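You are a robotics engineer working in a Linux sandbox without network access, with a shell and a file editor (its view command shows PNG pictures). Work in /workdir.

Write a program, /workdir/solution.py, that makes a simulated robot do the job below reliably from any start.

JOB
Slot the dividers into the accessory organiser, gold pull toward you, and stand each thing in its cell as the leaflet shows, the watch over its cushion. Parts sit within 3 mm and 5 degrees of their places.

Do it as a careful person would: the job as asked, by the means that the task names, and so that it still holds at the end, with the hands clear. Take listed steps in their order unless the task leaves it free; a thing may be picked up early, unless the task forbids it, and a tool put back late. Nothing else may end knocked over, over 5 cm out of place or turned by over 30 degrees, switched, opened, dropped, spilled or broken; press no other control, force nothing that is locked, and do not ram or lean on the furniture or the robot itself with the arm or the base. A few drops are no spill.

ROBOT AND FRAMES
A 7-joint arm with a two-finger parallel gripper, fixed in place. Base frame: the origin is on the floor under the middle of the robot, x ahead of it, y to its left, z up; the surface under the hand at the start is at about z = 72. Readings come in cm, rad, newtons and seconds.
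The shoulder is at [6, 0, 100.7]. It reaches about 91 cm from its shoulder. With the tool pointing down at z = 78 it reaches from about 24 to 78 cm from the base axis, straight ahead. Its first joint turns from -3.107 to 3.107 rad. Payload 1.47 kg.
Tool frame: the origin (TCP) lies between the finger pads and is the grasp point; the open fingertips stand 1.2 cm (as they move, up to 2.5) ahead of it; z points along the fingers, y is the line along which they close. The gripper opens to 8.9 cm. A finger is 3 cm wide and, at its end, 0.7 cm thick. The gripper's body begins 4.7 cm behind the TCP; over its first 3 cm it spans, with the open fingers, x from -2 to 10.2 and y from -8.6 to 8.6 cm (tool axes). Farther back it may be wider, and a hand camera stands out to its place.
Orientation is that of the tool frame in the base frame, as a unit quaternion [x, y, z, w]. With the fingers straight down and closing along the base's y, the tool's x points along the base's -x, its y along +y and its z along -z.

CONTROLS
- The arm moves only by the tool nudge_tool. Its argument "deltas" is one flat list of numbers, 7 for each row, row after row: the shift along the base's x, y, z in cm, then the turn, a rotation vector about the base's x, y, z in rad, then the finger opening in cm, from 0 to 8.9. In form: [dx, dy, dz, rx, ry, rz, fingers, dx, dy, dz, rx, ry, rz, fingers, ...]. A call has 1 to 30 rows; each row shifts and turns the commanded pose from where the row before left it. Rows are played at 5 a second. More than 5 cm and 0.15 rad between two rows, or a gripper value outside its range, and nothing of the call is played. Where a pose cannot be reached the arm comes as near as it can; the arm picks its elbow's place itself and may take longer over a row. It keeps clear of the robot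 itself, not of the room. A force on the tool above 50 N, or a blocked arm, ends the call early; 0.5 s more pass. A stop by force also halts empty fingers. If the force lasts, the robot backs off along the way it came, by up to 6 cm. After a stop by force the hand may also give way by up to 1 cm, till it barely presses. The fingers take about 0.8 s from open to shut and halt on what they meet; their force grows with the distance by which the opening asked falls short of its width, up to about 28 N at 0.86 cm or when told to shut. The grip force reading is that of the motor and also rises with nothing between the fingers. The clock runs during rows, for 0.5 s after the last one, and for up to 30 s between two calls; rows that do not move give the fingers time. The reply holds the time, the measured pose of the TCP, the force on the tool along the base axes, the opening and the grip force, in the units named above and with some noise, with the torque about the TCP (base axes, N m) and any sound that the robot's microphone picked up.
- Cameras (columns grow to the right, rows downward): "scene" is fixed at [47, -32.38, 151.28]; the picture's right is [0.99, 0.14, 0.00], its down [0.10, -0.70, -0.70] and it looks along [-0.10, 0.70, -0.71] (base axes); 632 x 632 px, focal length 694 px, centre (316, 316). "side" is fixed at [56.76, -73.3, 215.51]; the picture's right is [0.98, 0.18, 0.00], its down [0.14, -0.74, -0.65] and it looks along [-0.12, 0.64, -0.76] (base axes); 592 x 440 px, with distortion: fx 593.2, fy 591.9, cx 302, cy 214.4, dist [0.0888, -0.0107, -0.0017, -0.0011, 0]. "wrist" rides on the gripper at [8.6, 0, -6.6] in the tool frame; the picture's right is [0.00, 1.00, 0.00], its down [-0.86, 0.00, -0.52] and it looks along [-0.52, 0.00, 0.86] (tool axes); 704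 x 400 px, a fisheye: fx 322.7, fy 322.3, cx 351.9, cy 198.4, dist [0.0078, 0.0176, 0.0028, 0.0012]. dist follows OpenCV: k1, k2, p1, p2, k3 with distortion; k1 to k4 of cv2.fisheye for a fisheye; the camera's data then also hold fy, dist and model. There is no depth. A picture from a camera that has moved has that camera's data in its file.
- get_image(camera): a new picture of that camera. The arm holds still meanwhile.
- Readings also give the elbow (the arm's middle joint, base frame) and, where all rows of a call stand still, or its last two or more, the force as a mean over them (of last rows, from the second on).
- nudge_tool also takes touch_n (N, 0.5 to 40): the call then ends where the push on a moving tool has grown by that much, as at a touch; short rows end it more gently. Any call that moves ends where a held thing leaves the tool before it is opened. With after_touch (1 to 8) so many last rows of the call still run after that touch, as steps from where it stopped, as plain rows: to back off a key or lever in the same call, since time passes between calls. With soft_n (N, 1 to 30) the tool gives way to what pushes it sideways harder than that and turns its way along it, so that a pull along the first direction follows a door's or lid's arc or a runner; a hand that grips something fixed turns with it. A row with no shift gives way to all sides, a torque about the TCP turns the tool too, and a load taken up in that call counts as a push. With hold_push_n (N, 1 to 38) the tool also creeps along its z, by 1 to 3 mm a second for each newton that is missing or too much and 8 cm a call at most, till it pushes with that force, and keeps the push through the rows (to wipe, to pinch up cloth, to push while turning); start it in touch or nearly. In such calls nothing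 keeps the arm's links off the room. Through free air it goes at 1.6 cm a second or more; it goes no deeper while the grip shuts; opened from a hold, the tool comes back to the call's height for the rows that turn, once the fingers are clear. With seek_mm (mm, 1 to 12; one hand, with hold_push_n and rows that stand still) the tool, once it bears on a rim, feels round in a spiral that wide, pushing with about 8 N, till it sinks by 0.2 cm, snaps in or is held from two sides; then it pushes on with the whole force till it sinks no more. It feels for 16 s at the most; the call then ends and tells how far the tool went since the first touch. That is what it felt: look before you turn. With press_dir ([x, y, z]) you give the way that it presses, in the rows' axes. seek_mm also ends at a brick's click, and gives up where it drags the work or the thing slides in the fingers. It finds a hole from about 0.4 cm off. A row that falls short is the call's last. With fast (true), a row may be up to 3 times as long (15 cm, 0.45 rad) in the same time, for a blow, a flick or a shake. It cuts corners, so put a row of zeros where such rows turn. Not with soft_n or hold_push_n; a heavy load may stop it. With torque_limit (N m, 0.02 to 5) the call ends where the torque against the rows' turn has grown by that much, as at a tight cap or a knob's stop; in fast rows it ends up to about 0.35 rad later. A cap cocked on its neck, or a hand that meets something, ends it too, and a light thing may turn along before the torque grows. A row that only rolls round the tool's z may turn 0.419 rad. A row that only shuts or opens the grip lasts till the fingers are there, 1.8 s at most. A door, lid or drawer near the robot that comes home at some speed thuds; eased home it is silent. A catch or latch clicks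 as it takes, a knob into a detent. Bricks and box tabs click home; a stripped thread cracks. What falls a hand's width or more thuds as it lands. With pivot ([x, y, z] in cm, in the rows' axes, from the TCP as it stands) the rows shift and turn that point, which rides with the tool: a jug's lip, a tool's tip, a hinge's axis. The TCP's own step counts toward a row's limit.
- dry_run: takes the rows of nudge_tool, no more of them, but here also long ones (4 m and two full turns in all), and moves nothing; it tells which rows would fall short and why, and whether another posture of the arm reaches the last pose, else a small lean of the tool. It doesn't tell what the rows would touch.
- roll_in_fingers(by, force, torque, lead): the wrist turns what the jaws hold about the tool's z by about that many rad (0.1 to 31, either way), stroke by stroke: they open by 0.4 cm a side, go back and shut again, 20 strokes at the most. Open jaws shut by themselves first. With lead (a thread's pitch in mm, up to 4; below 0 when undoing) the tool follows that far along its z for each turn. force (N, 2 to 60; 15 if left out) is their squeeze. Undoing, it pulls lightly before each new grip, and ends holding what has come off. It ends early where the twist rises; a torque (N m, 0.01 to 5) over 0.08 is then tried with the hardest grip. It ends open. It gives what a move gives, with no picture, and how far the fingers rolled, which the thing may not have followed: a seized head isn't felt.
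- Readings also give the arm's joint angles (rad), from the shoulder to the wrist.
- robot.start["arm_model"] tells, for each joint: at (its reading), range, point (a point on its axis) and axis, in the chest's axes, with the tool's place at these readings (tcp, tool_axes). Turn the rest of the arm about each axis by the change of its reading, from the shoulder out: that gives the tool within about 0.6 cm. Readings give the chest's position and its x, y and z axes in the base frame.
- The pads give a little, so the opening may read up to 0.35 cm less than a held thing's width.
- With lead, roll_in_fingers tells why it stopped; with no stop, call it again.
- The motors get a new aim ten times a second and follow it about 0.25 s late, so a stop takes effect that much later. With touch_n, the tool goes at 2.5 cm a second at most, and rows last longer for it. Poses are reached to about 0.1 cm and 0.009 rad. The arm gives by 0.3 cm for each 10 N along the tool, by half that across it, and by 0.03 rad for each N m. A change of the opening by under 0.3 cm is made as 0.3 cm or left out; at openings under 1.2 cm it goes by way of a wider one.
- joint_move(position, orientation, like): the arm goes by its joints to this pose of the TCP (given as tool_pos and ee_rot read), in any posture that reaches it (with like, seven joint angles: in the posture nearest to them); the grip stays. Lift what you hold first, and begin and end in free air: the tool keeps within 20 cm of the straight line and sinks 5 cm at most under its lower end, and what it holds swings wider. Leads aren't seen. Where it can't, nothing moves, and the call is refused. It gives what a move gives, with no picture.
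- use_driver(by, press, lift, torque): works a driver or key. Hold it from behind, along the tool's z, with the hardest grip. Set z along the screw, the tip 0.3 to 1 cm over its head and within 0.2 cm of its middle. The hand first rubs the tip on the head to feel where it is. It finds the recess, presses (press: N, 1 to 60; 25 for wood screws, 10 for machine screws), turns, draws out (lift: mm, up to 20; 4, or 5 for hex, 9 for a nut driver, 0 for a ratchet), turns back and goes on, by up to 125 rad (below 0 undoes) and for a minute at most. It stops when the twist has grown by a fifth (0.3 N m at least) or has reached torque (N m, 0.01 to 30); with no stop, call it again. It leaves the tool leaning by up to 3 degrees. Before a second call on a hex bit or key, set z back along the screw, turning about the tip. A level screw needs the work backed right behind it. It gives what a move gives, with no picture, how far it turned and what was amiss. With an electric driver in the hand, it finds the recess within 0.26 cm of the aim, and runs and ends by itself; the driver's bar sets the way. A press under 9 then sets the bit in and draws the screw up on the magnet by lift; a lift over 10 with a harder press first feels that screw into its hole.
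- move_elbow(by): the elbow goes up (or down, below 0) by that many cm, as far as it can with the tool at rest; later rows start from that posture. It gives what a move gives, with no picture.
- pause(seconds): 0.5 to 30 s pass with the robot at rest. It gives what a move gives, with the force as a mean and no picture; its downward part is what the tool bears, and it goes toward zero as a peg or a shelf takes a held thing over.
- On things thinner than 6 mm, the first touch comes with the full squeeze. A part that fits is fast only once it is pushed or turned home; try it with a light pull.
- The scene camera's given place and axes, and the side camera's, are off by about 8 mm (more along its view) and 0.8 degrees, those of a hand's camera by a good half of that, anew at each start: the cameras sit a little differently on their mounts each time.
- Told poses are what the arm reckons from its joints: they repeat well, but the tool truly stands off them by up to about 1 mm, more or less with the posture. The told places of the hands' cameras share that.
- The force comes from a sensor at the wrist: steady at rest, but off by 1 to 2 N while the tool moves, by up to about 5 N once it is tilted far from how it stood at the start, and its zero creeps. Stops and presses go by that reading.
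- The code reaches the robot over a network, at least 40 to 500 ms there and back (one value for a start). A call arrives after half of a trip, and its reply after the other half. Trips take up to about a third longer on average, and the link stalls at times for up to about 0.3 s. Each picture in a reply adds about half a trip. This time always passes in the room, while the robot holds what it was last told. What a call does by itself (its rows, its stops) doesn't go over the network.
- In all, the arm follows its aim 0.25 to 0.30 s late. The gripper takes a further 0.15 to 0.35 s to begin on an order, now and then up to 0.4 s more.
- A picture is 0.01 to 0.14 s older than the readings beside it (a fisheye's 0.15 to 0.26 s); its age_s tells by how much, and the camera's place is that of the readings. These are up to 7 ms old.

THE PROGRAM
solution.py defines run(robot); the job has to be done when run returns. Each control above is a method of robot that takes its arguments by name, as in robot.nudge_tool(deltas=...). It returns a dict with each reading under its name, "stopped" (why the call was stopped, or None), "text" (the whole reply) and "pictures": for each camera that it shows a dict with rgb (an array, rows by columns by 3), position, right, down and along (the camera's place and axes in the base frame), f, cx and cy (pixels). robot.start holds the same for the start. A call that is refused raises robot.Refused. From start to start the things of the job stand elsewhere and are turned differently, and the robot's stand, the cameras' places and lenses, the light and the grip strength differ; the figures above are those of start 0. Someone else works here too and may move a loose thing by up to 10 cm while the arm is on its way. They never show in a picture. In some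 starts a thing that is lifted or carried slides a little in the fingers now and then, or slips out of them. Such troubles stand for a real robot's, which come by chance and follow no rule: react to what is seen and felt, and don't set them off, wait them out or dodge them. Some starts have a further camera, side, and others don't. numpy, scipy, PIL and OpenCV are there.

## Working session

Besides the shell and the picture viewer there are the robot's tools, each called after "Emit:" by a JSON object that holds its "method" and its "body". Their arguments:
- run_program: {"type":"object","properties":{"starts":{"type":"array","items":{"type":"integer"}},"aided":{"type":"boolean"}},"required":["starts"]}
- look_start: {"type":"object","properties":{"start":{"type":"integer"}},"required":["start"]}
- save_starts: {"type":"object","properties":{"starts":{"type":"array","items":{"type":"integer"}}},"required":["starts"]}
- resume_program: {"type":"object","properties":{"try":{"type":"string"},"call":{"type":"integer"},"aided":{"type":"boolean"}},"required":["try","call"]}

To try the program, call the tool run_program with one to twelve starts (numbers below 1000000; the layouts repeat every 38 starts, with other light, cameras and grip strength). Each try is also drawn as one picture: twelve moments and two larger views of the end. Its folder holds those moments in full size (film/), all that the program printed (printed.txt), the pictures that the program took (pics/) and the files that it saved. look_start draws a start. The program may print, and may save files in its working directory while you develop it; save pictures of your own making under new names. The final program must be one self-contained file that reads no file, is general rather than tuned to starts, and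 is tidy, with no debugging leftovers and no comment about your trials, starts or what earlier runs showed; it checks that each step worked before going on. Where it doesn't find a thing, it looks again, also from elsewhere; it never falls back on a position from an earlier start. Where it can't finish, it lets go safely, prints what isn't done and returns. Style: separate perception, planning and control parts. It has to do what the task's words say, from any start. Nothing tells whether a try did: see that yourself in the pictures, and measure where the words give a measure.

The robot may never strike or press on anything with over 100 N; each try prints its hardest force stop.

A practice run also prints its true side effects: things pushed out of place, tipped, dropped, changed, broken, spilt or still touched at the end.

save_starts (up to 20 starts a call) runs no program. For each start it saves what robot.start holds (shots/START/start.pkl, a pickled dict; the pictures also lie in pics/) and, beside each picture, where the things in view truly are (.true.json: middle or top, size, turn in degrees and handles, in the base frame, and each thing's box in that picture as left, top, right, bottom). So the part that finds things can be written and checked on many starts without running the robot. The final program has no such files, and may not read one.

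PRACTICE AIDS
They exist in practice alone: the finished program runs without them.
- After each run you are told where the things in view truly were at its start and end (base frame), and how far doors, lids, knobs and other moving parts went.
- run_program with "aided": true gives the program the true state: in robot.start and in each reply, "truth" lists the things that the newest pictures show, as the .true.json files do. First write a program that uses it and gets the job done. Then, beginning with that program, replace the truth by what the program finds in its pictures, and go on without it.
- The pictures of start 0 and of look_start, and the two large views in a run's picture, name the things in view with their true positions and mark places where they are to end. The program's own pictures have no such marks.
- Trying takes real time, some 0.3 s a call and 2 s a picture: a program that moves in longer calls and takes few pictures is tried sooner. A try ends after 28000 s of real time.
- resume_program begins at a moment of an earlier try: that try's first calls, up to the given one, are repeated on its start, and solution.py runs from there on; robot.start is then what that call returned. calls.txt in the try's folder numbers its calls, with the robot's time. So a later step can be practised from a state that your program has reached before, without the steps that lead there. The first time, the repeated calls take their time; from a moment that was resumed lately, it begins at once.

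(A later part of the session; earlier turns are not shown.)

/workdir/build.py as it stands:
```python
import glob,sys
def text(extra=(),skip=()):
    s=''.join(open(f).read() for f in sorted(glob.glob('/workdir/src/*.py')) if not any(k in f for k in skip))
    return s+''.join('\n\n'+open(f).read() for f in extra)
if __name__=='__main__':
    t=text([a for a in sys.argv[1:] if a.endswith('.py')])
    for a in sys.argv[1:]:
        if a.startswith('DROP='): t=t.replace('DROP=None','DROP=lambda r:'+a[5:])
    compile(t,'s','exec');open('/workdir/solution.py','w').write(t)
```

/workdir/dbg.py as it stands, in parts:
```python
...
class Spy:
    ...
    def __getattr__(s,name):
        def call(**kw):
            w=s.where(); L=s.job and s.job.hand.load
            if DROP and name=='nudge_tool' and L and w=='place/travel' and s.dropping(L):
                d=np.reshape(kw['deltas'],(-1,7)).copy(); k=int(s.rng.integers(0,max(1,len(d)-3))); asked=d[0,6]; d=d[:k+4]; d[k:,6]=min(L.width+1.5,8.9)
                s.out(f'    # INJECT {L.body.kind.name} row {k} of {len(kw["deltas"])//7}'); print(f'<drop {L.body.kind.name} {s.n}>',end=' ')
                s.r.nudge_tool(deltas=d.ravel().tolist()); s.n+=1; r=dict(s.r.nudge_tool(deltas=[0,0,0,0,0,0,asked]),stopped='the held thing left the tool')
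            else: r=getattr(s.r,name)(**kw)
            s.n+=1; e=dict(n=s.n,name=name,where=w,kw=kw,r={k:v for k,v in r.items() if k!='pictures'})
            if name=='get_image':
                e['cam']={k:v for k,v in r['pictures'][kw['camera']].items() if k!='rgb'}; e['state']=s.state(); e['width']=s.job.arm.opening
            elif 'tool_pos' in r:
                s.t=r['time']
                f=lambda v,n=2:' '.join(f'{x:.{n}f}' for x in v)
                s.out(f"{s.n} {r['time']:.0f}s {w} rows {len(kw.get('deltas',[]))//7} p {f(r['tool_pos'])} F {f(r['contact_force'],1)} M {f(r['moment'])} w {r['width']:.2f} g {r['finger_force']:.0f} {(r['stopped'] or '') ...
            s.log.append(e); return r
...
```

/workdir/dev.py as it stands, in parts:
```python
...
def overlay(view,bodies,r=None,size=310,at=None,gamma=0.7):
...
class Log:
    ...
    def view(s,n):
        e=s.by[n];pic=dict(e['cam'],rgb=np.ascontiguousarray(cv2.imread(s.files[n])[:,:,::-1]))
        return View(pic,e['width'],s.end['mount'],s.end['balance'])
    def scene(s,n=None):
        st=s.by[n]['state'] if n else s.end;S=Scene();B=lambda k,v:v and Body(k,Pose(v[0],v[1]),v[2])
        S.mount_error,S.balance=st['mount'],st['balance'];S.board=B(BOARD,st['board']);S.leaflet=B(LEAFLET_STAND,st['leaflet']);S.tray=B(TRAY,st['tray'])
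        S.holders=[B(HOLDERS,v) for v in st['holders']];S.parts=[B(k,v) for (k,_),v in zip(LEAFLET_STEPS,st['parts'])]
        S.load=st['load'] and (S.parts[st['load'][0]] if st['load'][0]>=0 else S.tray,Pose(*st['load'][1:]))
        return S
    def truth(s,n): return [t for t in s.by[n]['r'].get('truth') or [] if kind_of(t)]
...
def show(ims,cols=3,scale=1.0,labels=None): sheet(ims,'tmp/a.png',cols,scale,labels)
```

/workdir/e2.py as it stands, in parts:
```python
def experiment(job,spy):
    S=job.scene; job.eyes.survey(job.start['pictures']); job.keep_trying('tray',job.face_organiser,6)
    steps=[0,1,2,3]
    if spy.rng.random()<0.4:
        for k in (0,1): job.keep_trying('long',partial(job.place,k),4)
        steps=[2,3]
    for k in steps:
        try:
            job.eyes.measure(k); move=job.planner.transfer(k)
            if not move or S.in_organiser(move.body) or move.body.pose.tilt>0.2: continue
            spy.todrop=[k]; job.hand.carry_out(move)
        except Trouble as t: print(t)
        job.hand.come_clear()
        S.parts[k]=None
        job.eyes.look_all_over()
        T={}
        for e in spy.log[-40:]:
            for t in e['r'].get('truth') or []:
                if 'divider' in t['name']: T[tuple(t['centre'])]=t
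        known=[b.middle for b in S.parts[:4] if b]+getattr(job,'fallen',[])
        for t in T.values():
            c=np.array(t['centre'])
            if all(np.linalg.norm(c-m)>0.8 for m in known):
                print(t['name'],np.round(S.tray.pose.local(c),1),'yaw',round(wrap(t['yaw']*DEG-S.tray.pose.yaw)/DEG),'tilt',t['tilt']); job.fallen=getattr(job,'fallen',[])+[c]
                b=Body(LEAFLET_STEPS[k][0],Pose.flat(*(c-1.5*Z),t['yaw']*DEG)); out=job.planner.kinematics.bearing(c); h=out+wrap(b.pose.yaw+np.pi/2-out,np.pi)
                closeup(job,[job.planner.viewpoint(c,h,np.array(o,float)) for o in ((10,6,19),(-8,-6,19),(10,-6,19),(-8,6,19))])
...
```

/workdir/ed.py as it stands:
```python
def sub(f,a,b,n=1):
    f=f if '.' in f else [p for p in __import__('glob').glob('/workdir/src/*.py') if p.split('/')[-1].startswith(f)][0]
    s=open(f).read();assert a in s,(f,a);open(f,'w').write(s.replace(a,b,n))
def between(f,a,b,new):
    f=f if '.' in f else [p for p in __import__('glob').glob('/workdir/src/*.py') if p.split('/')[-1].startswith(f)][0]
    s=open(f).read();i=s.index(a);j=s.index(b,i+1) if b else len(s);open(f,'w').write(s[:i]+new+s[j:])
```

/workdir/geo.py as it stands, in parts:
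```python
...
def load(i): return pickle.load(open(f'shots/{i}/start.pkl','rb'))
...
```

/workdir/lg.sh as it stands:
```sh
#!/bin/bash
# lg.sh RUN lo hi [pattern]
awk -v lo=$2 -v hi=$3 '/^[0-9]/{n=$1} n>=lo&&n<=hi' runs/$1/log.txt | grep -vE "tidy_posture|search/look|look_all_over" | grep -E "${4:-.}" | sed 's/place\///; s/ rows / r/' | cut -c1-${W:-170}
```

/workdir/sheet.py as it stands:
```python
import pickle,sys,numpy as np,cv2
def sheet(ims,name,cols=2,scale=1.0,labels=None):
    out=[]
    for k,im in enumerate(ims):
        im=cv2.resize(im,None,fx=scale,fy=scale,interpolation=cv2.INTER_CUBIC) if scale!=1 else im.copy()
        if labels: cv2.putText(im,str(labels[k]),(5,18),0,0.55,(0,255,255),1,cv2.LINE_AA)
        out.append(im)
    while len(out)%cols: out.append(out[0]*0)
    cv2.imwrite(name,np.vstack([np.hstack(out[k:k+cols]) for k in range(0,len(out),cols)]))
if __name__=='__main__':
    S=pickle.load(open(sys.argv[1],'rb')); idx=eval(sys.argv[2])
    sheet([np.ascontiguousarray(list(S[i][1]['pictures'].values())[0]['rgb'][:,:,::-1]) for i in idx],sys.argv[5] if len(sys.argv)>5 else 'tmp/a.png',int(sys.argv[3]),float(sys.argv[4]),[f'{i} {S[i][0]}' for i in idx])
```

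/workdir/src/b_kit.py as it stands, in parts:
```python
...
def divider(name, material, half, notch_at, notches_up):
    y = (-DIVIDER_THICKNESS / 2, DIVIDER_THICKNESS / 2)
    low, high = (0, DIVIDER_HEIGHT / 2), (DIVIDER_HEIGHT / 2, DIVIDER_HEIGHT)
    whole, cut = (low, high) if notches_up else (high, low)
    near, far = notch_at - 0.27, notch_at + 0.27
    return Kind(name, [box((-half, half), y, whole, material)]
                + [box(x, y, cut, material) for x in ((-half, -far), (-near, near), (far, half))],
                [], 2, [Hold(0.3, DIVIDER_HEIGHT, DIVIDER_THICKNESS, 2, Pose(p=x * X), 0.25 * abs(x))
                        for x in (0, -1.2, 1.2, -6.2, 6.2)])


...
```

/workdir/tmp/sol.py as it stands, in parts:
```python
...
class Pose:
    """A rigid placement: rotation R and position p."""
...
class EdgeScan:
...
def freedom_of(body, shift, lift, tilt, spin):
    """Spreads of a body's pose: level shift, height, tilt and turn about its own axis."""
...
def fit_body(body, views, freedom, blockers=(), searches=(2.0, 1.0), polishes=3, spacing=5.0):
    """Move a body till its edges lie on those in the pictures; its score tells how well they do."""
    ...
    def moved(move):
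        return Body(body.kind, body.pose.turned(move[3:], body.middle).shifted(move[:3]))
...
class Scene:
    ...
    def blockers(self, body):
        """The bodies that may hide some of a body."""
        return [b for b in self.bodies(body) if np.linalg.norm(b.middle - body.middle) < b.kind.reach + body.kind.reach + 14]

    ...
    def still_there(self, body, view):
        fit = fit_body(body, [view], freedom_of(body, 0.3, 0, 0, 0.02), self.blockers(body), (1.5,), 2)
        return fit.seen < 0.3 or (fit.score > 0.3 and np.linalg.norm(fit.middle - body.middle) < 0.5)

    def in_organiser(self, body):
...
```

Emit:
{"method": "run_program", "body": {"starts": [103,104,105,106,107,108], "aided": true}}

```text
start 103: the program ran to its end; ended at 672 s after 374 calls; force stops 0; side effects: none; picture: runs/016_start103/film.png
truly, at the start (base frame, cm): accessory organiser middle [47.6, 11.5, 75.0], turned 12.0 degrees; long divider middle [35.5, 43.0, 74.4], turned -90.0 degrees; short divider middle [42.0, 43.0, 74.4], turned -90.0 degrees; long divider middle [48.5, 43.0, 74.4], turned -90.0 degrees; short divider middle [55.0, 43.0, 74.4], turned -90.0 degrees; coiled tan belt middle [40.5, -19.0, 74.9], turned 119.0 degrees; amber scent bottle middle [49.9, -12.1, 76.5], turned 90.0 degrees; coiled navy belt middle [63.2, -21.3, 74.6], turned 104.0 degrees; red nail varnish middle [68.2, -11.1, 75.6], turned -116.0 degrees; watch cushion middle [30.4, -31.8, 75.4], turned 171.0 degrees; white nail varnish middle [44.7, -35.2, 75.6], turned 84.0 degrees; purple ring case middle [56.9, -12.2, 75.2], turned 19.0 degrees; green balm pot middle [34.6, -9.9, 75.2], turned 84.0 degrees; teal ring case middle [54.1, -23.8, 75.2], turned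 41.0 degrees; gold bangle watch middle [28.6, -18.5, 73.7], turned -109.0 degrees; blue felt board middle [45.5, 15.0, 73.0], turned -90.0 degrees
truly, at the end (base frame, cm): accessory organiser middle [45.7, 15.1, 75.0], turned -90.0 degrees; long divider middle [43.3, 15.0, 75.7], turned 90.0 degrees; short divider middle [46.4, 11.6, 75.7], turned -180.0 degrees; long divider middle [49.5, 15.1, 75.7], turned 90.0 degrees; short divider middle [46.3, 18.6, 75.7], turned -180.0 degrees; coiled tan belt middle [40.5, -19.0, 74.9], turned 119.0 degrees; amber scent bottle middle [49.9, -12.1, 76.5], turned 90.0 degrees; coiled navy belt middle [63.2, -21.3, 74.6], turned 104.0 degrees; red nail varnish middle [68.2, -11.1, 75.6], turned -116.0 degrees; watch cushion middle [30.4, -31.8, 75.4], turned 171.0 degrees; white nail varnish middle [44.7, -35.2, 75.6], turned 84.0 degrees; purple ring case middle [56.9, -12.2, 75.2], turned 19.0 degrees; green balm pot middle [34.6, -9.9, 75.2], turned 84.0 degrees; teal ring case middle [54.1, -23.8, 75.2], turned 41.0 degrees; gold bangle watch middle [28.6, -18.5, 73.7], turned -109.0 degrees; blue felt board middle [45.5, 15.0, 73.0], turned -90.0 degrees
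long divider [0.  3.  2.8] yaw 180 tilt 0
long divider [0.  3.1 2.8] yaw 180 tilt 0
long divider [-0.1  3.1  2.8] yaw 180 tilt 0
long divider [ 0.  -3.1  2.8] yaw 180 tilt 0
short divider [-3.6 -0.1  2.8] yaw -90 tilt 0
short divider [ 3.4 -0.   2.8] yaw -90 tilt 0
calls 374 time 672 cpu 29

start 104: the program ran to its end; ended at 698 s after 420 calls; force stops 0; side effects: none; picture: runs/016_start104/film.png
truly, at the start (base frame, cm): accessory organiser middle [32.6, 58.6, 75.0], turned -51.0 degrees; long divider middle [4.0, 65.4, 74.4], turned -45.0 degrees; short divider middle [8.6, 69.9, 74.4], turned -45.0 degrees; long divider middle [13.3, 74.5, 74.4], turned -45.0 degrees; short divider middle [17.9, 79.1, 74.4], turned -45.0 degrees; coiled tan belt middle [68.7, 33.1, 74.9], turned -73.0 degrees; amber scent bottle middle [46.9, 14.8, 76.5], turned -13.0 degrees; coiled navy belt middle [35.4, 34.7, 74.9], turned 124.0 degrees; red nail varnish middle [48.6, 49.5, 76.5], turned 17.0 degrees; watch cushion middle [57.5, 25.6, 75.9], turned 87.0 degrees; white nail varnish middle [42.7, 43.3, 76.5], turned 76.0 degrees; purple ring case middle [60.2, 10.0, 74.3], turned 93.0 degrees; green balm pot middle [48.8, 29.1, 75.2], turned 136.0 degrees; teal ring case middle [63.3, 46.8, 74.7], turned -116.0 degrees; gold bangle watch middle [49.6, 39.3, 73.8], turned -6.0 degrees; blue felt board middle [30.8, 52.5, 73.0], turned -45.0 degrees
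truly, at the end (base frame, cm): accessory organiser middle [29.9, 54.1, 75.0], turned -46.0 degrees; long divider middle [32.6, 56.7, 75.7], turned -46.0 degrees; short divider middle [32.8, 52.1, 75.7], turned -135.0 degrees; long divider middle [28.2, 52.4, 75.7], turned 134.0 degrees; short divider middle [17.9, 79.1, 74.4], turned -45.0 degrees; coiled tan belt middle [68.7, 33.1, 74.9], turned -73.0 degrees; amber scent bottle middle [46.9, 14.7, 76.5], turned -13.0 degrees; coiled navy belt middle [35.4, 34.7, 74.9], turned 124.0 degrees; red nail varnish middle [48.6, 49.5, 76.5], turned 17.0 degrees; watch cushion middle [57.5, 25.6, 75.9], turned 87.0 degrees; white nail varnish middle [42.7, 43.3, 76.5], turned 76.0 degrees; purple ring case middle [60.2, 10.0, 74.3], turned 93.0 degrees; green balm pot middle [48.8, 29.1, 75.2], turned 136.0 degrees; teal ring case middle [63.3, 46.8, 74.7], turned -116.0 degrees; gold bangle watch middle [49.6, 39.3, 73.8], turned -6.0 degrees; blue felt board middle [30.9, 52.5, 73.0], turned -45.0 degrees
[237] it does not go into its slots
short divider [-3.3 12.4  5.7] yaw -90 tilt 1
short divider [-3.3 12.3  5.8] yaw -90 tilt 1
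short divider [-3.3 12.3 10.5] yaw -90 tilt 1
short divider [-26.2   8.3  10.5] yaw 0 tilt 1
short divider [-26.2   8.3   3.2] yaw 0 tilt 1
short divider [-26.1   8.4   2.4] yaw 0 tilt 2
short divider [-26.1   8.4   2.5] yaw 0 tilt 1
short divider [-26.2   8.3   1.5] yaw 0 tilt 0
short divider [ 3.5 -0.   2.8] yaw -90 tilt 0
calls 420 time 698 cpu 30

start 105: the program ran to its end; ended at 692 s after 403 calls; force stops 0; side effects: none; picture: runs/016_start105/film.png
truly, at the start (base frame, cm): accessory organiser middle [42.1, -0.7, 75.0], turned -69.0 degrees; long divider middle [35.5, 28.0, 74.4], turned -90.0 degrees; short divider middle [42.0, 28.0, 74.4], turned -90.0 degrees; long divider middle [48.5, 28.0, 74.4], turned -90.0 degrees; short divider middle [55.0, 28.0, 74.4], turned -90.0 degrees; coiled tan belt middle [47.2, -40.0, 74.9], turned -30.0 degrees; amber scent bottle middle [66.3, -19.2, 75.2], turned -69.0 degrees; coiled navy belt middle [32.9, -50.6, 74.0], turned -62.0 degrees; red nail varnish middle [50.1, -22.7, 76.5], turned -113.0 degrees; watch cushion middle [56.6, -31.3, 75.9], turned -67.0 degrees; white nail varnish middle [35.5, -38.4, 76.5], turned -14.0 degrees; purple ring case middle [45.8, -31.2, 75.2], turned 167.0 degrees; green balm pot middle [56.1, -39.7, 75.2], turned -108.0 degrees; teal ring case middle [68.9, -32.2, 74.3], turned 75.0 degrees; gold bangle watch middle [27.6, -29.5, 73.5], turned 78.0 degrees; blue felt board middle [45.5, 0.0, 73.0], turned -90.0 degrees
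truly, at the end (base frame, cm): accessory organiser middle [45.7, 0.1, 75.0], turned -90.0 degrees; long divider middle [35.4, 28.1, 74.4], turned -90.0 degrees; short divider middle [46.4, -3.5, 75.7], turned 180.0 degrees; long divider middle [49.4, 0.1, 75.7], turned -90.0 degrees; short divider middle [46.4, 3.5, 75.7], turned 180.0 degrees; coiled tan belt middle [47.2, -40.0, 74.9], turned -30.0 degrees; amber scent bottle middle [66.3, -19.2, 75.2], turned -69.0 degrees; coiled navy belt middle [32.9, -50.6, 74.0], turned -62.0 degrees; red nail varnish middle [50.1, -22.7, 76.5], turned -113.0 degrees; watch cushion middle [56.6, -31.3, 75.9], turned -67.0 degrees; white nail varnish middle [35.5, -38.4, 76.5], turned -14.0 degrees; purple ring case middle [45.8, -31.2, 75.2], turned 167.0 degrees; green balm pot middle [56.1, -39.7, 75.2], turned -108.0 degrees; teal ring case middle [68.9, -32.2, 74.3], turned 75.0 degrees; gold bangle watch middle [27.6, -29.5, 73.5], turned 78.0 degrees; blue felt board middle [45.5, 0.0, 73.0], turned -90.0 degrees
long divider [-0.1  3.2  2.9] yaw 0 tilt 0
long divider [-0.1  3.3  2.9] yaw 0 tilt 0
[172] the organiser has moved
long divider [-28.1 -10.9   2.7] yaw 0 tilt 0
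long divider [-28.1 -10.9   1.6] yaw 0 tilt 0
short divider [-3.6  0.2  4.2] yaw -90 tilt 0
short divider [-3.5  0.2  2.9] yaw -90 tilt 0
short divider [3.5 0.1 2.9] yaw -90 tilt 0
short divider [3.5 0.2 2.9] yaw -90 tilt 0
calls 403 time 691 cpu 29

start 106: the program ran to its end; ended at 562 s after 280 calls; force stops 0; side effects: none; picture: runs/016_start106/film.png
truly, at the start (base frame, cm): accessory organiser middle [28.2, 45.1, 75.0], turned 51.0 degrees; long divider middle [5.3, 59.0, 74.4], turned -45.0 degrees; short divider middle [9.9, 63.6, 74.4], turned -45.0 degrees; long divider middle [14.5, 68.2, 74.4], turned -45.0 degrees; short divider middle [19.1, 72.8, 74.4], turned -45.0 degrees; coiled tan belt middle [51.2, 23.1, 74.9], turned 128.0 degrees; amber scent bottle middle [57.3, 31.8, 76.5], turned -147.0 degrees; coiled navy belt middle [42.9, 27.1, 74.9], turned -62.0 degrees; red nail varnish middle [51.0, 10.0, 76.5], turned 103.0 degrees; watch cushion middle [49.7, 35.4, 75.9], turned -9.0 degrees; white nail varnish middle [67.6, 44.9, 75.6], turned 74.0 degrees; purple ring case middle [57.5, 0.0, 74.3], turned 148.0 degrees; green balm pot middle [64.3, 24.3, 75.2], turned 94.0 degrees; teal ring case middle [65.1, 13.0, 74.7], turned -176.0 degrees; gold bangle watch middle [44.7, 16.8, 73.8], turned -45.0 degrees; blue felt board middle [32.2, 46.3, 73.0], turned -45.0 degrees
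truly, at the end (base frame, cm): accessory organiser middle [32.7, 46.8, 75.0], turned -45.0 degrees; long divider middle [31.0, 45.0, 75.7], turned 135.0 degrees; short divider middle [35.6, 44.8, 75.7], turned -135.0 degrees; long divider middle [35.3, 49.5, 75.7], turned 135.0 degrees; short divider middle [30.7, 49.7, 75.7], turned 45.0 degrees; coiled tan belt middle [51.2, 23.1, 74.9], turned 128.0 degrees; amber scent bottle middle [57.3, 31.8, 76.5], turned -147.0 degrees; coiled navy belt middle [42.9, 27.1, 74.9], turned -62.0 degrees; red nail varnish middle [51.0, 10.0, 76.5], turned 103.0 degrees; watch cushion middle [49.7, 35.4, 75.9], turned -9.0 degrees; white nail varnish middle [67.6, 44.9, 75.6], turned 74.0 degrees; purple ring case middle [57.5, 0.0, 74.3], turned 148.0 degrees; green balm pot middle [64.3, 24.3, 75.2], turned 94.0 degrees; teal ring case middle [65.1, 13.0, 74.7], turned -176.0 degrees; gold bangle watch middle [44.7, 16.8, 73.8], turned -45.0 degrees; blue felt board middle [32.2, 46.4, 73.0], turned -45.0 degrees
short divider [-3.5 -0.1 10.4] yaw 90 tilt 0
short divider [-3.4 -0.1  7.8] yaw 90 tilt 0
short divider [-3.5 -0.1  4.7] yaw 90 tilt 0
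short divider [-3.5 -0.1  2.8] yaw 90 tilt 0
short divider [ 3.4 -0.1  2.8] yaw -90 tilt 0
calls 280 time 561 cpu 28

start 107: the program ran to its end; ended at 949 s after 489 calls; force stops 0; side effects: none; picture: runs/016_start107/film.png
truly, at the start (base frame, cm): accessory organiser middle [37.8, 6.4, 75.0], turned -105.0 degrees; long divider middle [35.5, 33.0, 74.4], turned -90.0 degrees; short divider middle [42.0, 33.0, 74.4], turned -90.0 degrees; long divider middle [48.5, 33.0, 74.4], turned -90.0 degrees; short divider middle [55.0, 33.0, 74.4], turned -90.0 degrees; coiled tan belt middle [71.0, -24.5, 74.0], turned -52.0 degrees; amber scent bottle middle [40.4, -13.4, 76.5], turned 52.0 degrees; coiled navy belt middle [29.3, -15.0, 74.9], turned -106.0 degrees; red nail varnish middle [44.3, -32.2, 76.5], turned -5.0 degrees; watch cushion middle [49.6, -40.2, 75.6], turned -84.0 degrees; white nail varnish middle [57.7, -22.8, 76.5], turned 117.0 degrees; purple ring case middle [38.7, -42.6, 74.3], turned 35.0 degrees; green balm pot middle [38.4, -21.6, 75.2], turned -46.0 degrees; teal ring case middle [56.6, -10.8, 75.2], turned 158.0 degrees; gold bangle watch middle [33.2, -33.0, 73.8], turned 126.0 degrees
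truly, at the end (base frame, cm): accessory organiser middle [45.8, 7.1, 75.0], turned -90.0 degrees; long divider middle [43.4, 7.2, 75.7], turned 90.0 degrees; short divider middle [46.4, 3.6, 75.7], turned -180.0 degrees; long divider middle [49.6, 7.2, 75.7], turned 90.0 degrees; short divider middle [46.4, 10.7, 75.7], turned -180.0 degrees; coiled tan belt middle [71.0, -24.5, 74.0], turned -52.0 degrees; amber scent bottle middle [40.4, -13.4, 76.5], turned 52.0 degrees; coiled navy belt middle [29.3, -15.0, 74.9], turned -106.0 degrees; red nail varnish middle [44.3, -32.2, 76.5], turned -5.0 degrees; watch cushion middle [49.6, -40.2, 75.6], turned -84.0 degrees; white nail varnish middle [57.7, -22.8, 76.5], turned 117.0 degrees; purple ring case middle [38.7, -42.6, 74.3], turned 35.0 degrees; green balm pot middle [38.4, -21.6, 75.2], turned -46.0 degrees; teal ring case middle [56.6, -10.8, 75.2], turned 158.0 degrees; gold bangle watch middle [33.2, -33.0, 73.8], turned 126.0 degrees; blue felt board middle [45.5, 5.0, 73.0], turned -90.0 degrees
long divider [-0.   3.1  5.8] yaw 180 tilt 0
long divider [-0.   3.1  5.7] yaw 180 tilt 0
long divider [-0.1  3.1  5.8] yaw 180 tilt 0
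long divider [-0.   3.1  2.9] yaw 180 tilt 0
long divider [-0.   3.1  2.8] yaw 180 tilt 0
long divider [-0.  -3.1  2.8] yaw 180 tilt 0
short divider [-3.5 -0.1  2.8] yaw -90 tilt 0
short divider [ 3.6 -0.1 10.2] yaw -90 tilt 0
short divider [ 3.5 -0.1  7.7] yaw -90 tilt 0
short divider [ 3.5 -0.1  7.6] yaw -90 tilt 0
short divider [ 3.5 -0.1  4.6] yaw -90 tilt 0
short divider [ 3.5 -0.1  2.8] yaw -90 tilt 0
short divider [3.6 0.  2.8] yaw -90 tilt 0
short divider [3.5 0.  2.8] yaw -90 tilt 0
short divider [ 3.6 -0.1  2.8] yaw -90 tilt 0
calls 489 time 948 cpu 30

start 108: the program ran to its end; ended at 520 s after 288 calls; force stops 0; side effects: none; picture: runs/016_start108/film.png
truly, at the start (base frame, cm): accessory organiser middle [30.1, 47.6, 75.0], turned 57.0 degrees; long divider middle [5.7, 57.8, 74.4], turned -45.0 degrees; short divider middle [10.3, 62.4, 74.4], turned -45.0 degrees; long divider middle [14.9, 67.0, 74.4], turned -45.0 degrees; short divider middle [19.5, 71.6, 74.4], turned -45.0 degrees; coiled tan belt middle [62.7, 36.1, 74.9], turned 35.0 degrees; amber scent bottle middle [50.3, 19.8, 76.5], turned -95.0 degrees; coiled navy belt middle [63.1, 23.8, 74.9], turned -65.0 degrees; red nail varnish middle [62.4, 4.8, 73.5], turned 17.0 degrees; watch cushion middle [50.7, 3.4, 75.9], turned 70.0 degrees; white nail varnish middle [43.3, 30.3, 76.5], turned -115.0 degrees; purple ring case middle [56.3, 46.9, 74.8], turned -61.0 degrees; green balm pot middle [66.2, 13.7, 74.7], turned 30.0 degrees; teal ring case middle [38.7, 21.6, 75.2], turned 9.0 degrees; gold bangle watch middle [45.0, 15.4, 73.8], turned -45.0 degrees; blue felt board middle [32.5, 45.0, 73.0], turned -45.0 degrees
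truly, at the end (base frame, cm): accessory organiser middle [32.6, 45.0, 75.0], turned -45.0 degrees; long divider middle [30.8, 43.3, 75.7], turned -45.0 degrees; short divider middle [35.5, 43.0, 75.7], turned -135.0 degrees; long divider middle [35.2, 47.7, 75.7], turned 135.0 degrees; short divider middle [30.5, 47.9, 75.7], turned 45.0 degrees; coiled tan belt middle [62.6, 36.1, 74.9], turned 35.0 degrees; amber scent bottle middle [50.3, 19.8, 76.5], turned -95.0 degrees; coiled navy belt middle [63.1, 23.8, 74.9], turned -65.0 degrees; red nail varnish middle [62.4, 4.8, 73.5], turned 17.0 degrees; watch cushion middle [50.7, 3.4, 75.9], turned 70.0 degrees; white nail varnish middle [43.3, 30.2, 76.5], turned -115.0 degrees; purple ring case middle [56.3, 47.0, 74.8], turned -61.0 degrees; green balm pot middle [66.2, 13.7, 74.7], turned 30.0 degrees; teal ring case middle [38.7, 21.6, 75.2], turned 9.0 degrees; gold bangle watch middle [45.0, 15.4, 73.8], turned -45.0 degrees; blue felt board middle [32.5, 45.0, 73.0], turned -45.0 degrees
short divider [-3.5  0.1  7.7] yaw 90 tilt 0
short divider [-3.5  0.1  5.2] yaw 90 tilt 0
short divider [-3.5  0.1  5.1] yaw 90 tilt 0
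short divider [-3.5  0.1  2.8] yaw 90 tilt 0
short divider [3.6 0.1 2.8] yaw -90 tilt 0
calls 288 time 519 cpu 27
```

```bash
cd /workdir; W=210 ./lg.sh 016_start104 150 200 | head -60; echo; W=200 ./lg.sh 016_start105 155 175 | head -30
```

```text
150 292s slot_in/feel r30 p 31.80 61.08 81.63 F -0.4 0.8 1.2 M -0.05 -0.11 -0.04 w 0.39 g 26 STOP 5
151 294s slot_in/check_load r3 p 31.78 61.03 81.65 F 0.7 1.9 0.9 M -0.02 -0.07 -0.02 w 0.39 g 26 
152 295s slot_in r4 p 31.79 61.04 81.64 F 0.1 1.0 2.2 M -0.04 -0.10 -0.04 w 0.39 g 26 
153 296s slot_in r2 p 31.80 61.00 81.72 F -0.6 0.1 0.2 M -0.04 -0.03 0.00 w 0.39 g 25 
154 298s slot_in/feel r30 p 31.82 61.04 81.61 F -0.1 0.8 0.5 M -0.06 -0.05 -0.02 w 0.39 g 26 STOP 4
155 299s slot_in/check_load r3 p 31.82 61.04 81.61 F -0.2 0.6 0.5 M -0.07 -0.05 -0.02 w 0.39 g 26 
156 301s slot_in r4 p 31.82 61.04 81.61 F -0.2 -0.1 2.4 M -0.05 -0.03 -0.02 w 0.39 g 25 
157 302s slot_in r2 p 31.69 61.32 81.71 F 0.1 -0.1 0.0 M -0.06 0.00 -0.01 w 0.39 g 25 
158 304s slot_in/feel r30 p 31.68 61.29 81.68 F -0.1 0.0 0.0 M -0.07 0.00 -0.01 w 0.39 g 26 STOP 4
159 305s slot_in/check_load r3 p 31.69 61.32 81.71 F 0.1 0.2 0.0 M -0.07 -0.01 -0.01 w 0.39 g 26 
160 306s slot_in r4 p 31.69 61.31 81.70 F 0.1 -0.3 2.1 M -0.03 -0.02 -0.01 w 0.39 g 26 
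161 308s slot_in r2 p 31.76 61.24 81.80 F -0.5 0.5 0.3 M -0.09 -0.04 -0.03 w 0.39 g 26 
162 309s slot_in/feel r30 p 31.75 61.24 81.72 F -1.0 0.0 0.1 M -0.11 -0.01 -0.03 w 0.39 g 26 STOP 4
163 310s slot_in/check_load r3 p 31.76 61.27 81.75 F -0.1 0.4 0.4 M -0.08 0.02 -0.01 w 0.39 g 26 
164 312s slot_in r4 p 31.75 61.26 81.74 F -0.3 -0.3 2.5 M -0.06 -0.01 -0.02 w 0.39 g 26 
165 313s slot_in r2 p 31.87 61.28 81.87 F -0.3 0.1 0.2 M -0.03 -0.01 -0.01 w 0.39 g 26 
166 314s slot_in/feel r30 p 31.86 61.30 81.79 F -0.4 0.3 0.8 M -0.06 -0.05 -0.03 w 0.39 g 26 STOP 4
167 316s slot_in/check_load r3 p 31.86 61.31 81.79 F -0.5 0.1 0.4 M -0.06 -0.06 -0.03 w 0.39 g 26 
168 317s slot_in r4 p 31.86 61.32 81.78 F -0.6 0.3 2.2 M 0.01 -0.11 -0.03 w 0.39 g 26 
169 318s slot_in r2 p 31.69 61.22 81.89 F -1.0 0.1 -0.2 M -0.01 -0.12 -0.04 w 0.39 g 25 
170 320s slot_in/feel r30 p 31.68 61.21 81.63 F -0.7 0.0 0.6 M -0.12 -0.06 -0.05 w 0.39 g 26 STOP 6
171 322s slot_in/check_load r3 p 31.68 61.24 81.66 F -0.2 0.6 0.3 M -0.12 -0.03 -0.04 w 0.39 g 25 
172 323s slot_in r4 p 31.68 61.24 81.65 F -0.6 -0.2 2.5 M -0.05 -0.07 -0.03 w 0.39 g 26 
173 324s slot_in r2 p 32.03 60.91 81.70 F -1.7 1.3 0.4 M 0.04 0.04 0.06 w 0.39 g 26 
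174 326s slot_in/feel r30 p 32.08 60.93 81.69 F -1.4 1.5 0.7 M 0.04 -0.01 0.04 w 0.39 g 26 STOP 5
175 327s slot_in/check_load r3 p 32.07 60.86 81.73 F -1.6 2.0 0.8 M 0.09 0.03 0.07 w 0.39 g 25 
176 329s slot_in r4 p 32.09 60.86 81.72 F -2.5 1.2 2.0 M 0.09 0.04 0.07 w 0.39 g 26 
177 330s slot_in r2 p 32.03 60.77 81.79 F -0.5 0.4 0.5 M -0.09 -0.02 -0.02 w 0.39 g 25 
178 332s slot_in/feel r30 p 31.96 60.87 81.63 F -0.9 1.2 0.4 M 0.03 0.05 0.04 w 0.39 g 25 STOP 5
179 333s slot_in/check_load r3 p 31.99 60.86 81.66 F -1.9 1.1 0.8 M 0.04 0.10 0.07 w 0.39 g 25 
180 335s slot_in r4 p 32.00 60.86 81.66 F -2.0 1.3 0.9 M 0.04 0.08 0.07 w 0.39 g 26 
181 336s slot_in r2 p 32.05 60.84 81.77 F -0.3 0.8 0.3 M -0.11 0.03 -0.02 w 0.39 g 26 
182 338s slot_in/feel r30 p 31.96 60.91 81.59 F -0.4 0.5 0.7 M -0.05 0.06 0.01 w 0.39 g 25 STOP 5
183 339s slot_in/check_load r3 p 32.00 60.91 81.60 F -1.5 1.5 0.3 M -0.01 0.10 0.06 w 0.39 g 25 
184 340s slot_in r4 p 32.01 60.90 81.60 F -2.6 1.1 2.0 M 0.00 0.06 0.05 w 0.39 g 25 
185 342s slot_in r2 p 32.03 60.87 81.69 F -0.7 0.6 0.3 M -0.01 0.04 0.02 w 0.39 g 26 
186 343s slot_in/feel r30 p 31.95 60.94 81.60 F -0.2 0.1 0.6 M 0.01 -0.02 0.00 w 0.39 g 26 STOP 5
187 344s slot_in/check_load r3 p 31.95 60.94 81.60 F -0.2 0.1 0.4 M 0.02 -0.01 0.01 w 0.39 g 26 
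188 346s slot_in r4 p 31.94 60.94 81.59 F -0.6 -0.6 2.2 M 0.04 -0.07 -0.01 w 0.39 g 26 
189 347s slot_in r2 p 31.93 60.91 81.64 F -0.3 0.0 0.1 M -0.01 -0.01 0.00 w 0.39 g 26 
190 349s slot_in/feel r30 p 31.93 60.95 81.60 F -0.4 0.2 0.4 M 0.00 -0.07 -0.01 w 0.39 g 26 STOP 4
191 350s slot_in/check_load r3 p 31.93 60.95 81.60 F -0.3 0.1 0.4 M 0.00 -0.06 -0.01 w 0.39 g 25 
192 352s slot_in r4 p 31.92 60.95 81.59 F -0.5 -0.7 2.1 M 0.05 -0.07 0.00 w 0.39 g 25 
193 353s slot_in r2 p 31.84 60.80 81.69 F 1.1 0.3 0.8 M 0.01 -0.06 -0.03 w 0.39 g 26 
194 354s slot_in/feel r30 p 31.80 60.86 81.61 F 0.8 0.4 0.9 M 0.04 0.01 0.02 w 0.39 g 26 STOP 4
195 355s slot_in/check_load r3 p 31.80 60.86 81.62 F 0.1 0.1 0.6 M -0.01 -0.01 0.00 w 0.39 g 26 
196 357s slot_in r4 p 31.80 60.84 81.59 F 1.0 2.5 2.0 M 0.07 -0.08 0.02 w 0.39 g 26 
197 358s slot_in r2 p 31.84 60.82 81.66 F 0.3 0.5 0.5 M 0.01 -0.05 -0.01 w 0.39 g 26 
198 360s slot_in/feel r30 p 31.84 60.91 81.58 F -0.7 0.9 1.0 M 0.02 -0.12 -0.01 w 0.39 g 25 STOP 6
199 361s slot_in/check_load r3 p 31.84 60.91 81.58 F -0.3 0.6 0.8 M 0.02 -0.09 -0.01 w 0.39 g 26 
200 363s slot_in r4 p 31.83 60.91 81.57 F -0.7 -0.4 2.4 M 0.06 -0.12 -0.01 w 0.39 g 26 

158 288s measure/look/travel r6 p 26.32 24.77 85.02 F -0.2 1.1 0.1 M -0.17 -0.03 -0.04 w 8.88 g 0 
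    # refit long divider True score 1.15 mid [35.33, 27.96, 74.38] yaw -90.0 tilt 0.4 (0.1s)
    # transfer long divider final True cost 0.1 grasp [0.0, 0.0, 3.53] [lee 1.10 open 2.60 lean 0 p [35.35, 27.96, 76.41]] [lee 1.02 open 2.60 lean 0 p [43.13, 0.02, 77.66]] (0.3s)
162 295s take/travel r17 p 35.30 27.98 83.20 F -0.2 0.7 0.4 M -0.11 -0.02 -0.01 w 8.88 g 0 
164 297s take/grip r1 p 35.32 27.94 83.20 F 0.0 0.6 0.3 M -0.10 -0.01 0.00 w 2.56 g 0 
165 299s take/feel r6 p 35.31 27.92 80.50 F -0.3 1.0 0.4 M -0.17 -0.04 -0.01 w 2.56 g 0 
166 303s take/feel r14 p 35.34 27.89 76.42 F -0.3 0.4 0.3 M -0.07 -0.06 0.00 w 2.56 g 0 
167 304s take/grip r1 p 35.38 27.88 76.41 F 1.0 0.2 0.5 M -0.09 -0.08 -0.02 w 0.40 g 26 
169 306s go r5 p 35.29 27.96 78.34 F -0.5 0.9 -0.3 M -0.15 -0.08 -0.02 w 0.40 g 26 
170 308s go r4 p 35.34 27.98 85.26 F -0.1 0.7 0.1 M -0.12 -0.03 -0.01 w 0.40 g 26 
171 311s travel r14 p 43.08 0.01 85.22 F -0.4 0.6 0.1 M -0.09 -0.07 -0.01 w 0.40 g 26 
    # TROUBLE ('the organiser has moved',)
173 313s come_clear/go r1 p 43.08 0.00 85.22 F -0.3 0.6 0.2 M -0.09 -0.05 -0.01 w 0.40 g 26 
174 316s come_clear/travel r14 p 35.31 27.97 85.17 F -0.4 0.6 0.3 M -0.09 -0.07 0.00 w 0.40 g 26 
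175 322s come_clear/lower/feel r25 p 35.29 27.96 77.95 F -0.6 0.6 -0.1 M -0.11 -0.08 0.00 w 0.40 g 26 
```

View /workdir/runs/016_start104/film.png

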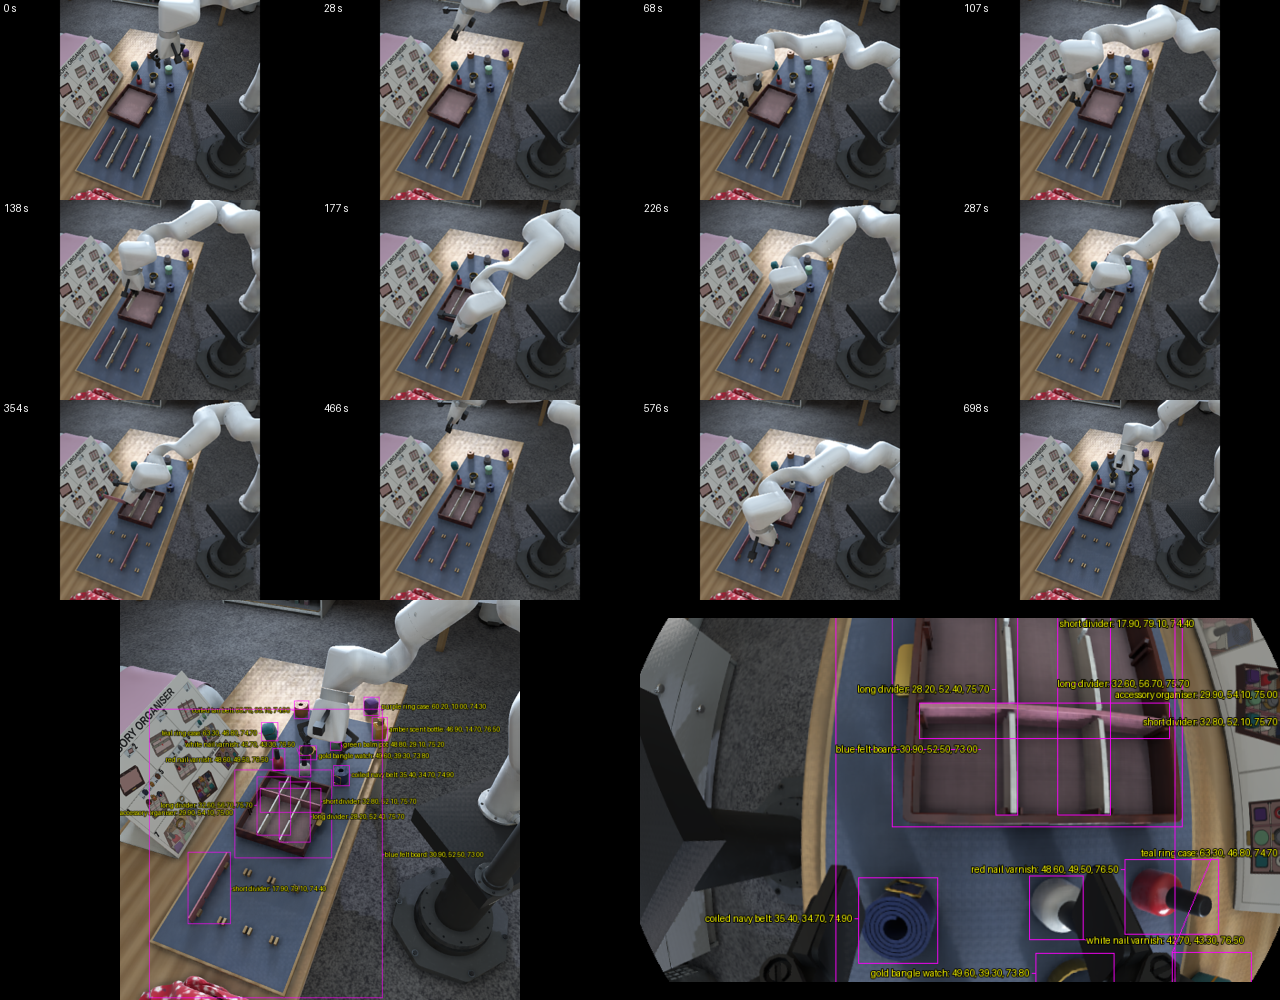

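```bash
cd /workdir; cat > x5.py <<'E'
from dev import *
L=Log('016_start105');S=L.scene(172);v=L.view(172);b=S.tray
S.load[0].pose=Pose(v.tool.R,v.tool.p)@S.load[1]
fit = fit_body(b, [v], freedom_of(b, 0.3, 0, 0, 0.02), S.blockers(b), (1.5,), 2)
print(fit.seen,fit.score,fit.middle-b.middle,b.middle,[(t['centre'],t['yaw']) for t in L.truth(172) if 'organ' in t['name']])
fit0 = fit_body(b, [v], freedom_of(b, 0.3, 0, 0, 0.02), S.blockers(b), (), 0);print(fit0.score)
show([overlay(v,[b],None,1.0),overlay(v,[fit],None,1.0)],2)
E
python3 x5.py
```

```text
0.5891089108910891 0.8976589157911283 [-0.01  0.57  0.  ] [46.23  0.02 74.95] [([45.7, 0.1, 75.0], -90.0)]
0.8360425052383254
```

View /workdir/tmp/a.png

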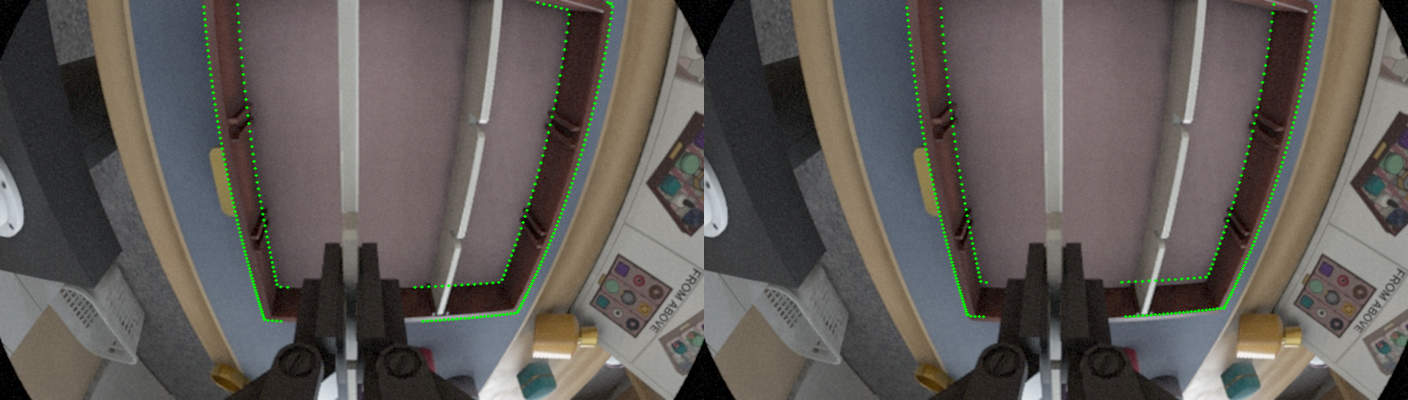

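```bash
cd /workdir; python3 - <<'E'
from ed import *
sub('dbg.py',"w=='place/travel'","w in ('place/travel','travel')")
sub('e2.py',"for e in spy.log[-40:]:","for e in spy.log[-24:]:")
sub('f_',"""        fit = fit_body(body, [view], freedom_of(body, 0.3, 0, 0, 0.02), self.blockers(body), (1.5,), 2)
        return fit.seen < 0.3 or (fit.score > 0.3 and np.linalg.norm(fit.middle - body.middle) < 0.5)
""","""        \"\"\"Whether a view leaves no reason to think that a body has moved.\"\"\"
        freedom, blockers = freedom_of(body, 0.3, 0, 0, 0.02), self.blockers(body)
        stay, fit = (fit_body(body, [view], freedom, blockers, searches, 2) for searches in ((), (1.5,)))
        shifted = np.linalg.norm(fit.middle - body.middle) > 0.5 and fit.score > stay.score + 0.15
        return stay.seen < 0.3 or (max(stay.score, fit.score) > 0.3 and not shifted)
""")
sub('b_',"for x in (0, -1.2, 1.2, -6.2, 6.2)]","for x in (0,)]")
E
python3 build.py dbg.py e2.py "DROP=[]"; cp src/b_kit.py tmp/b_keep.py
```

```text
(no output)
```

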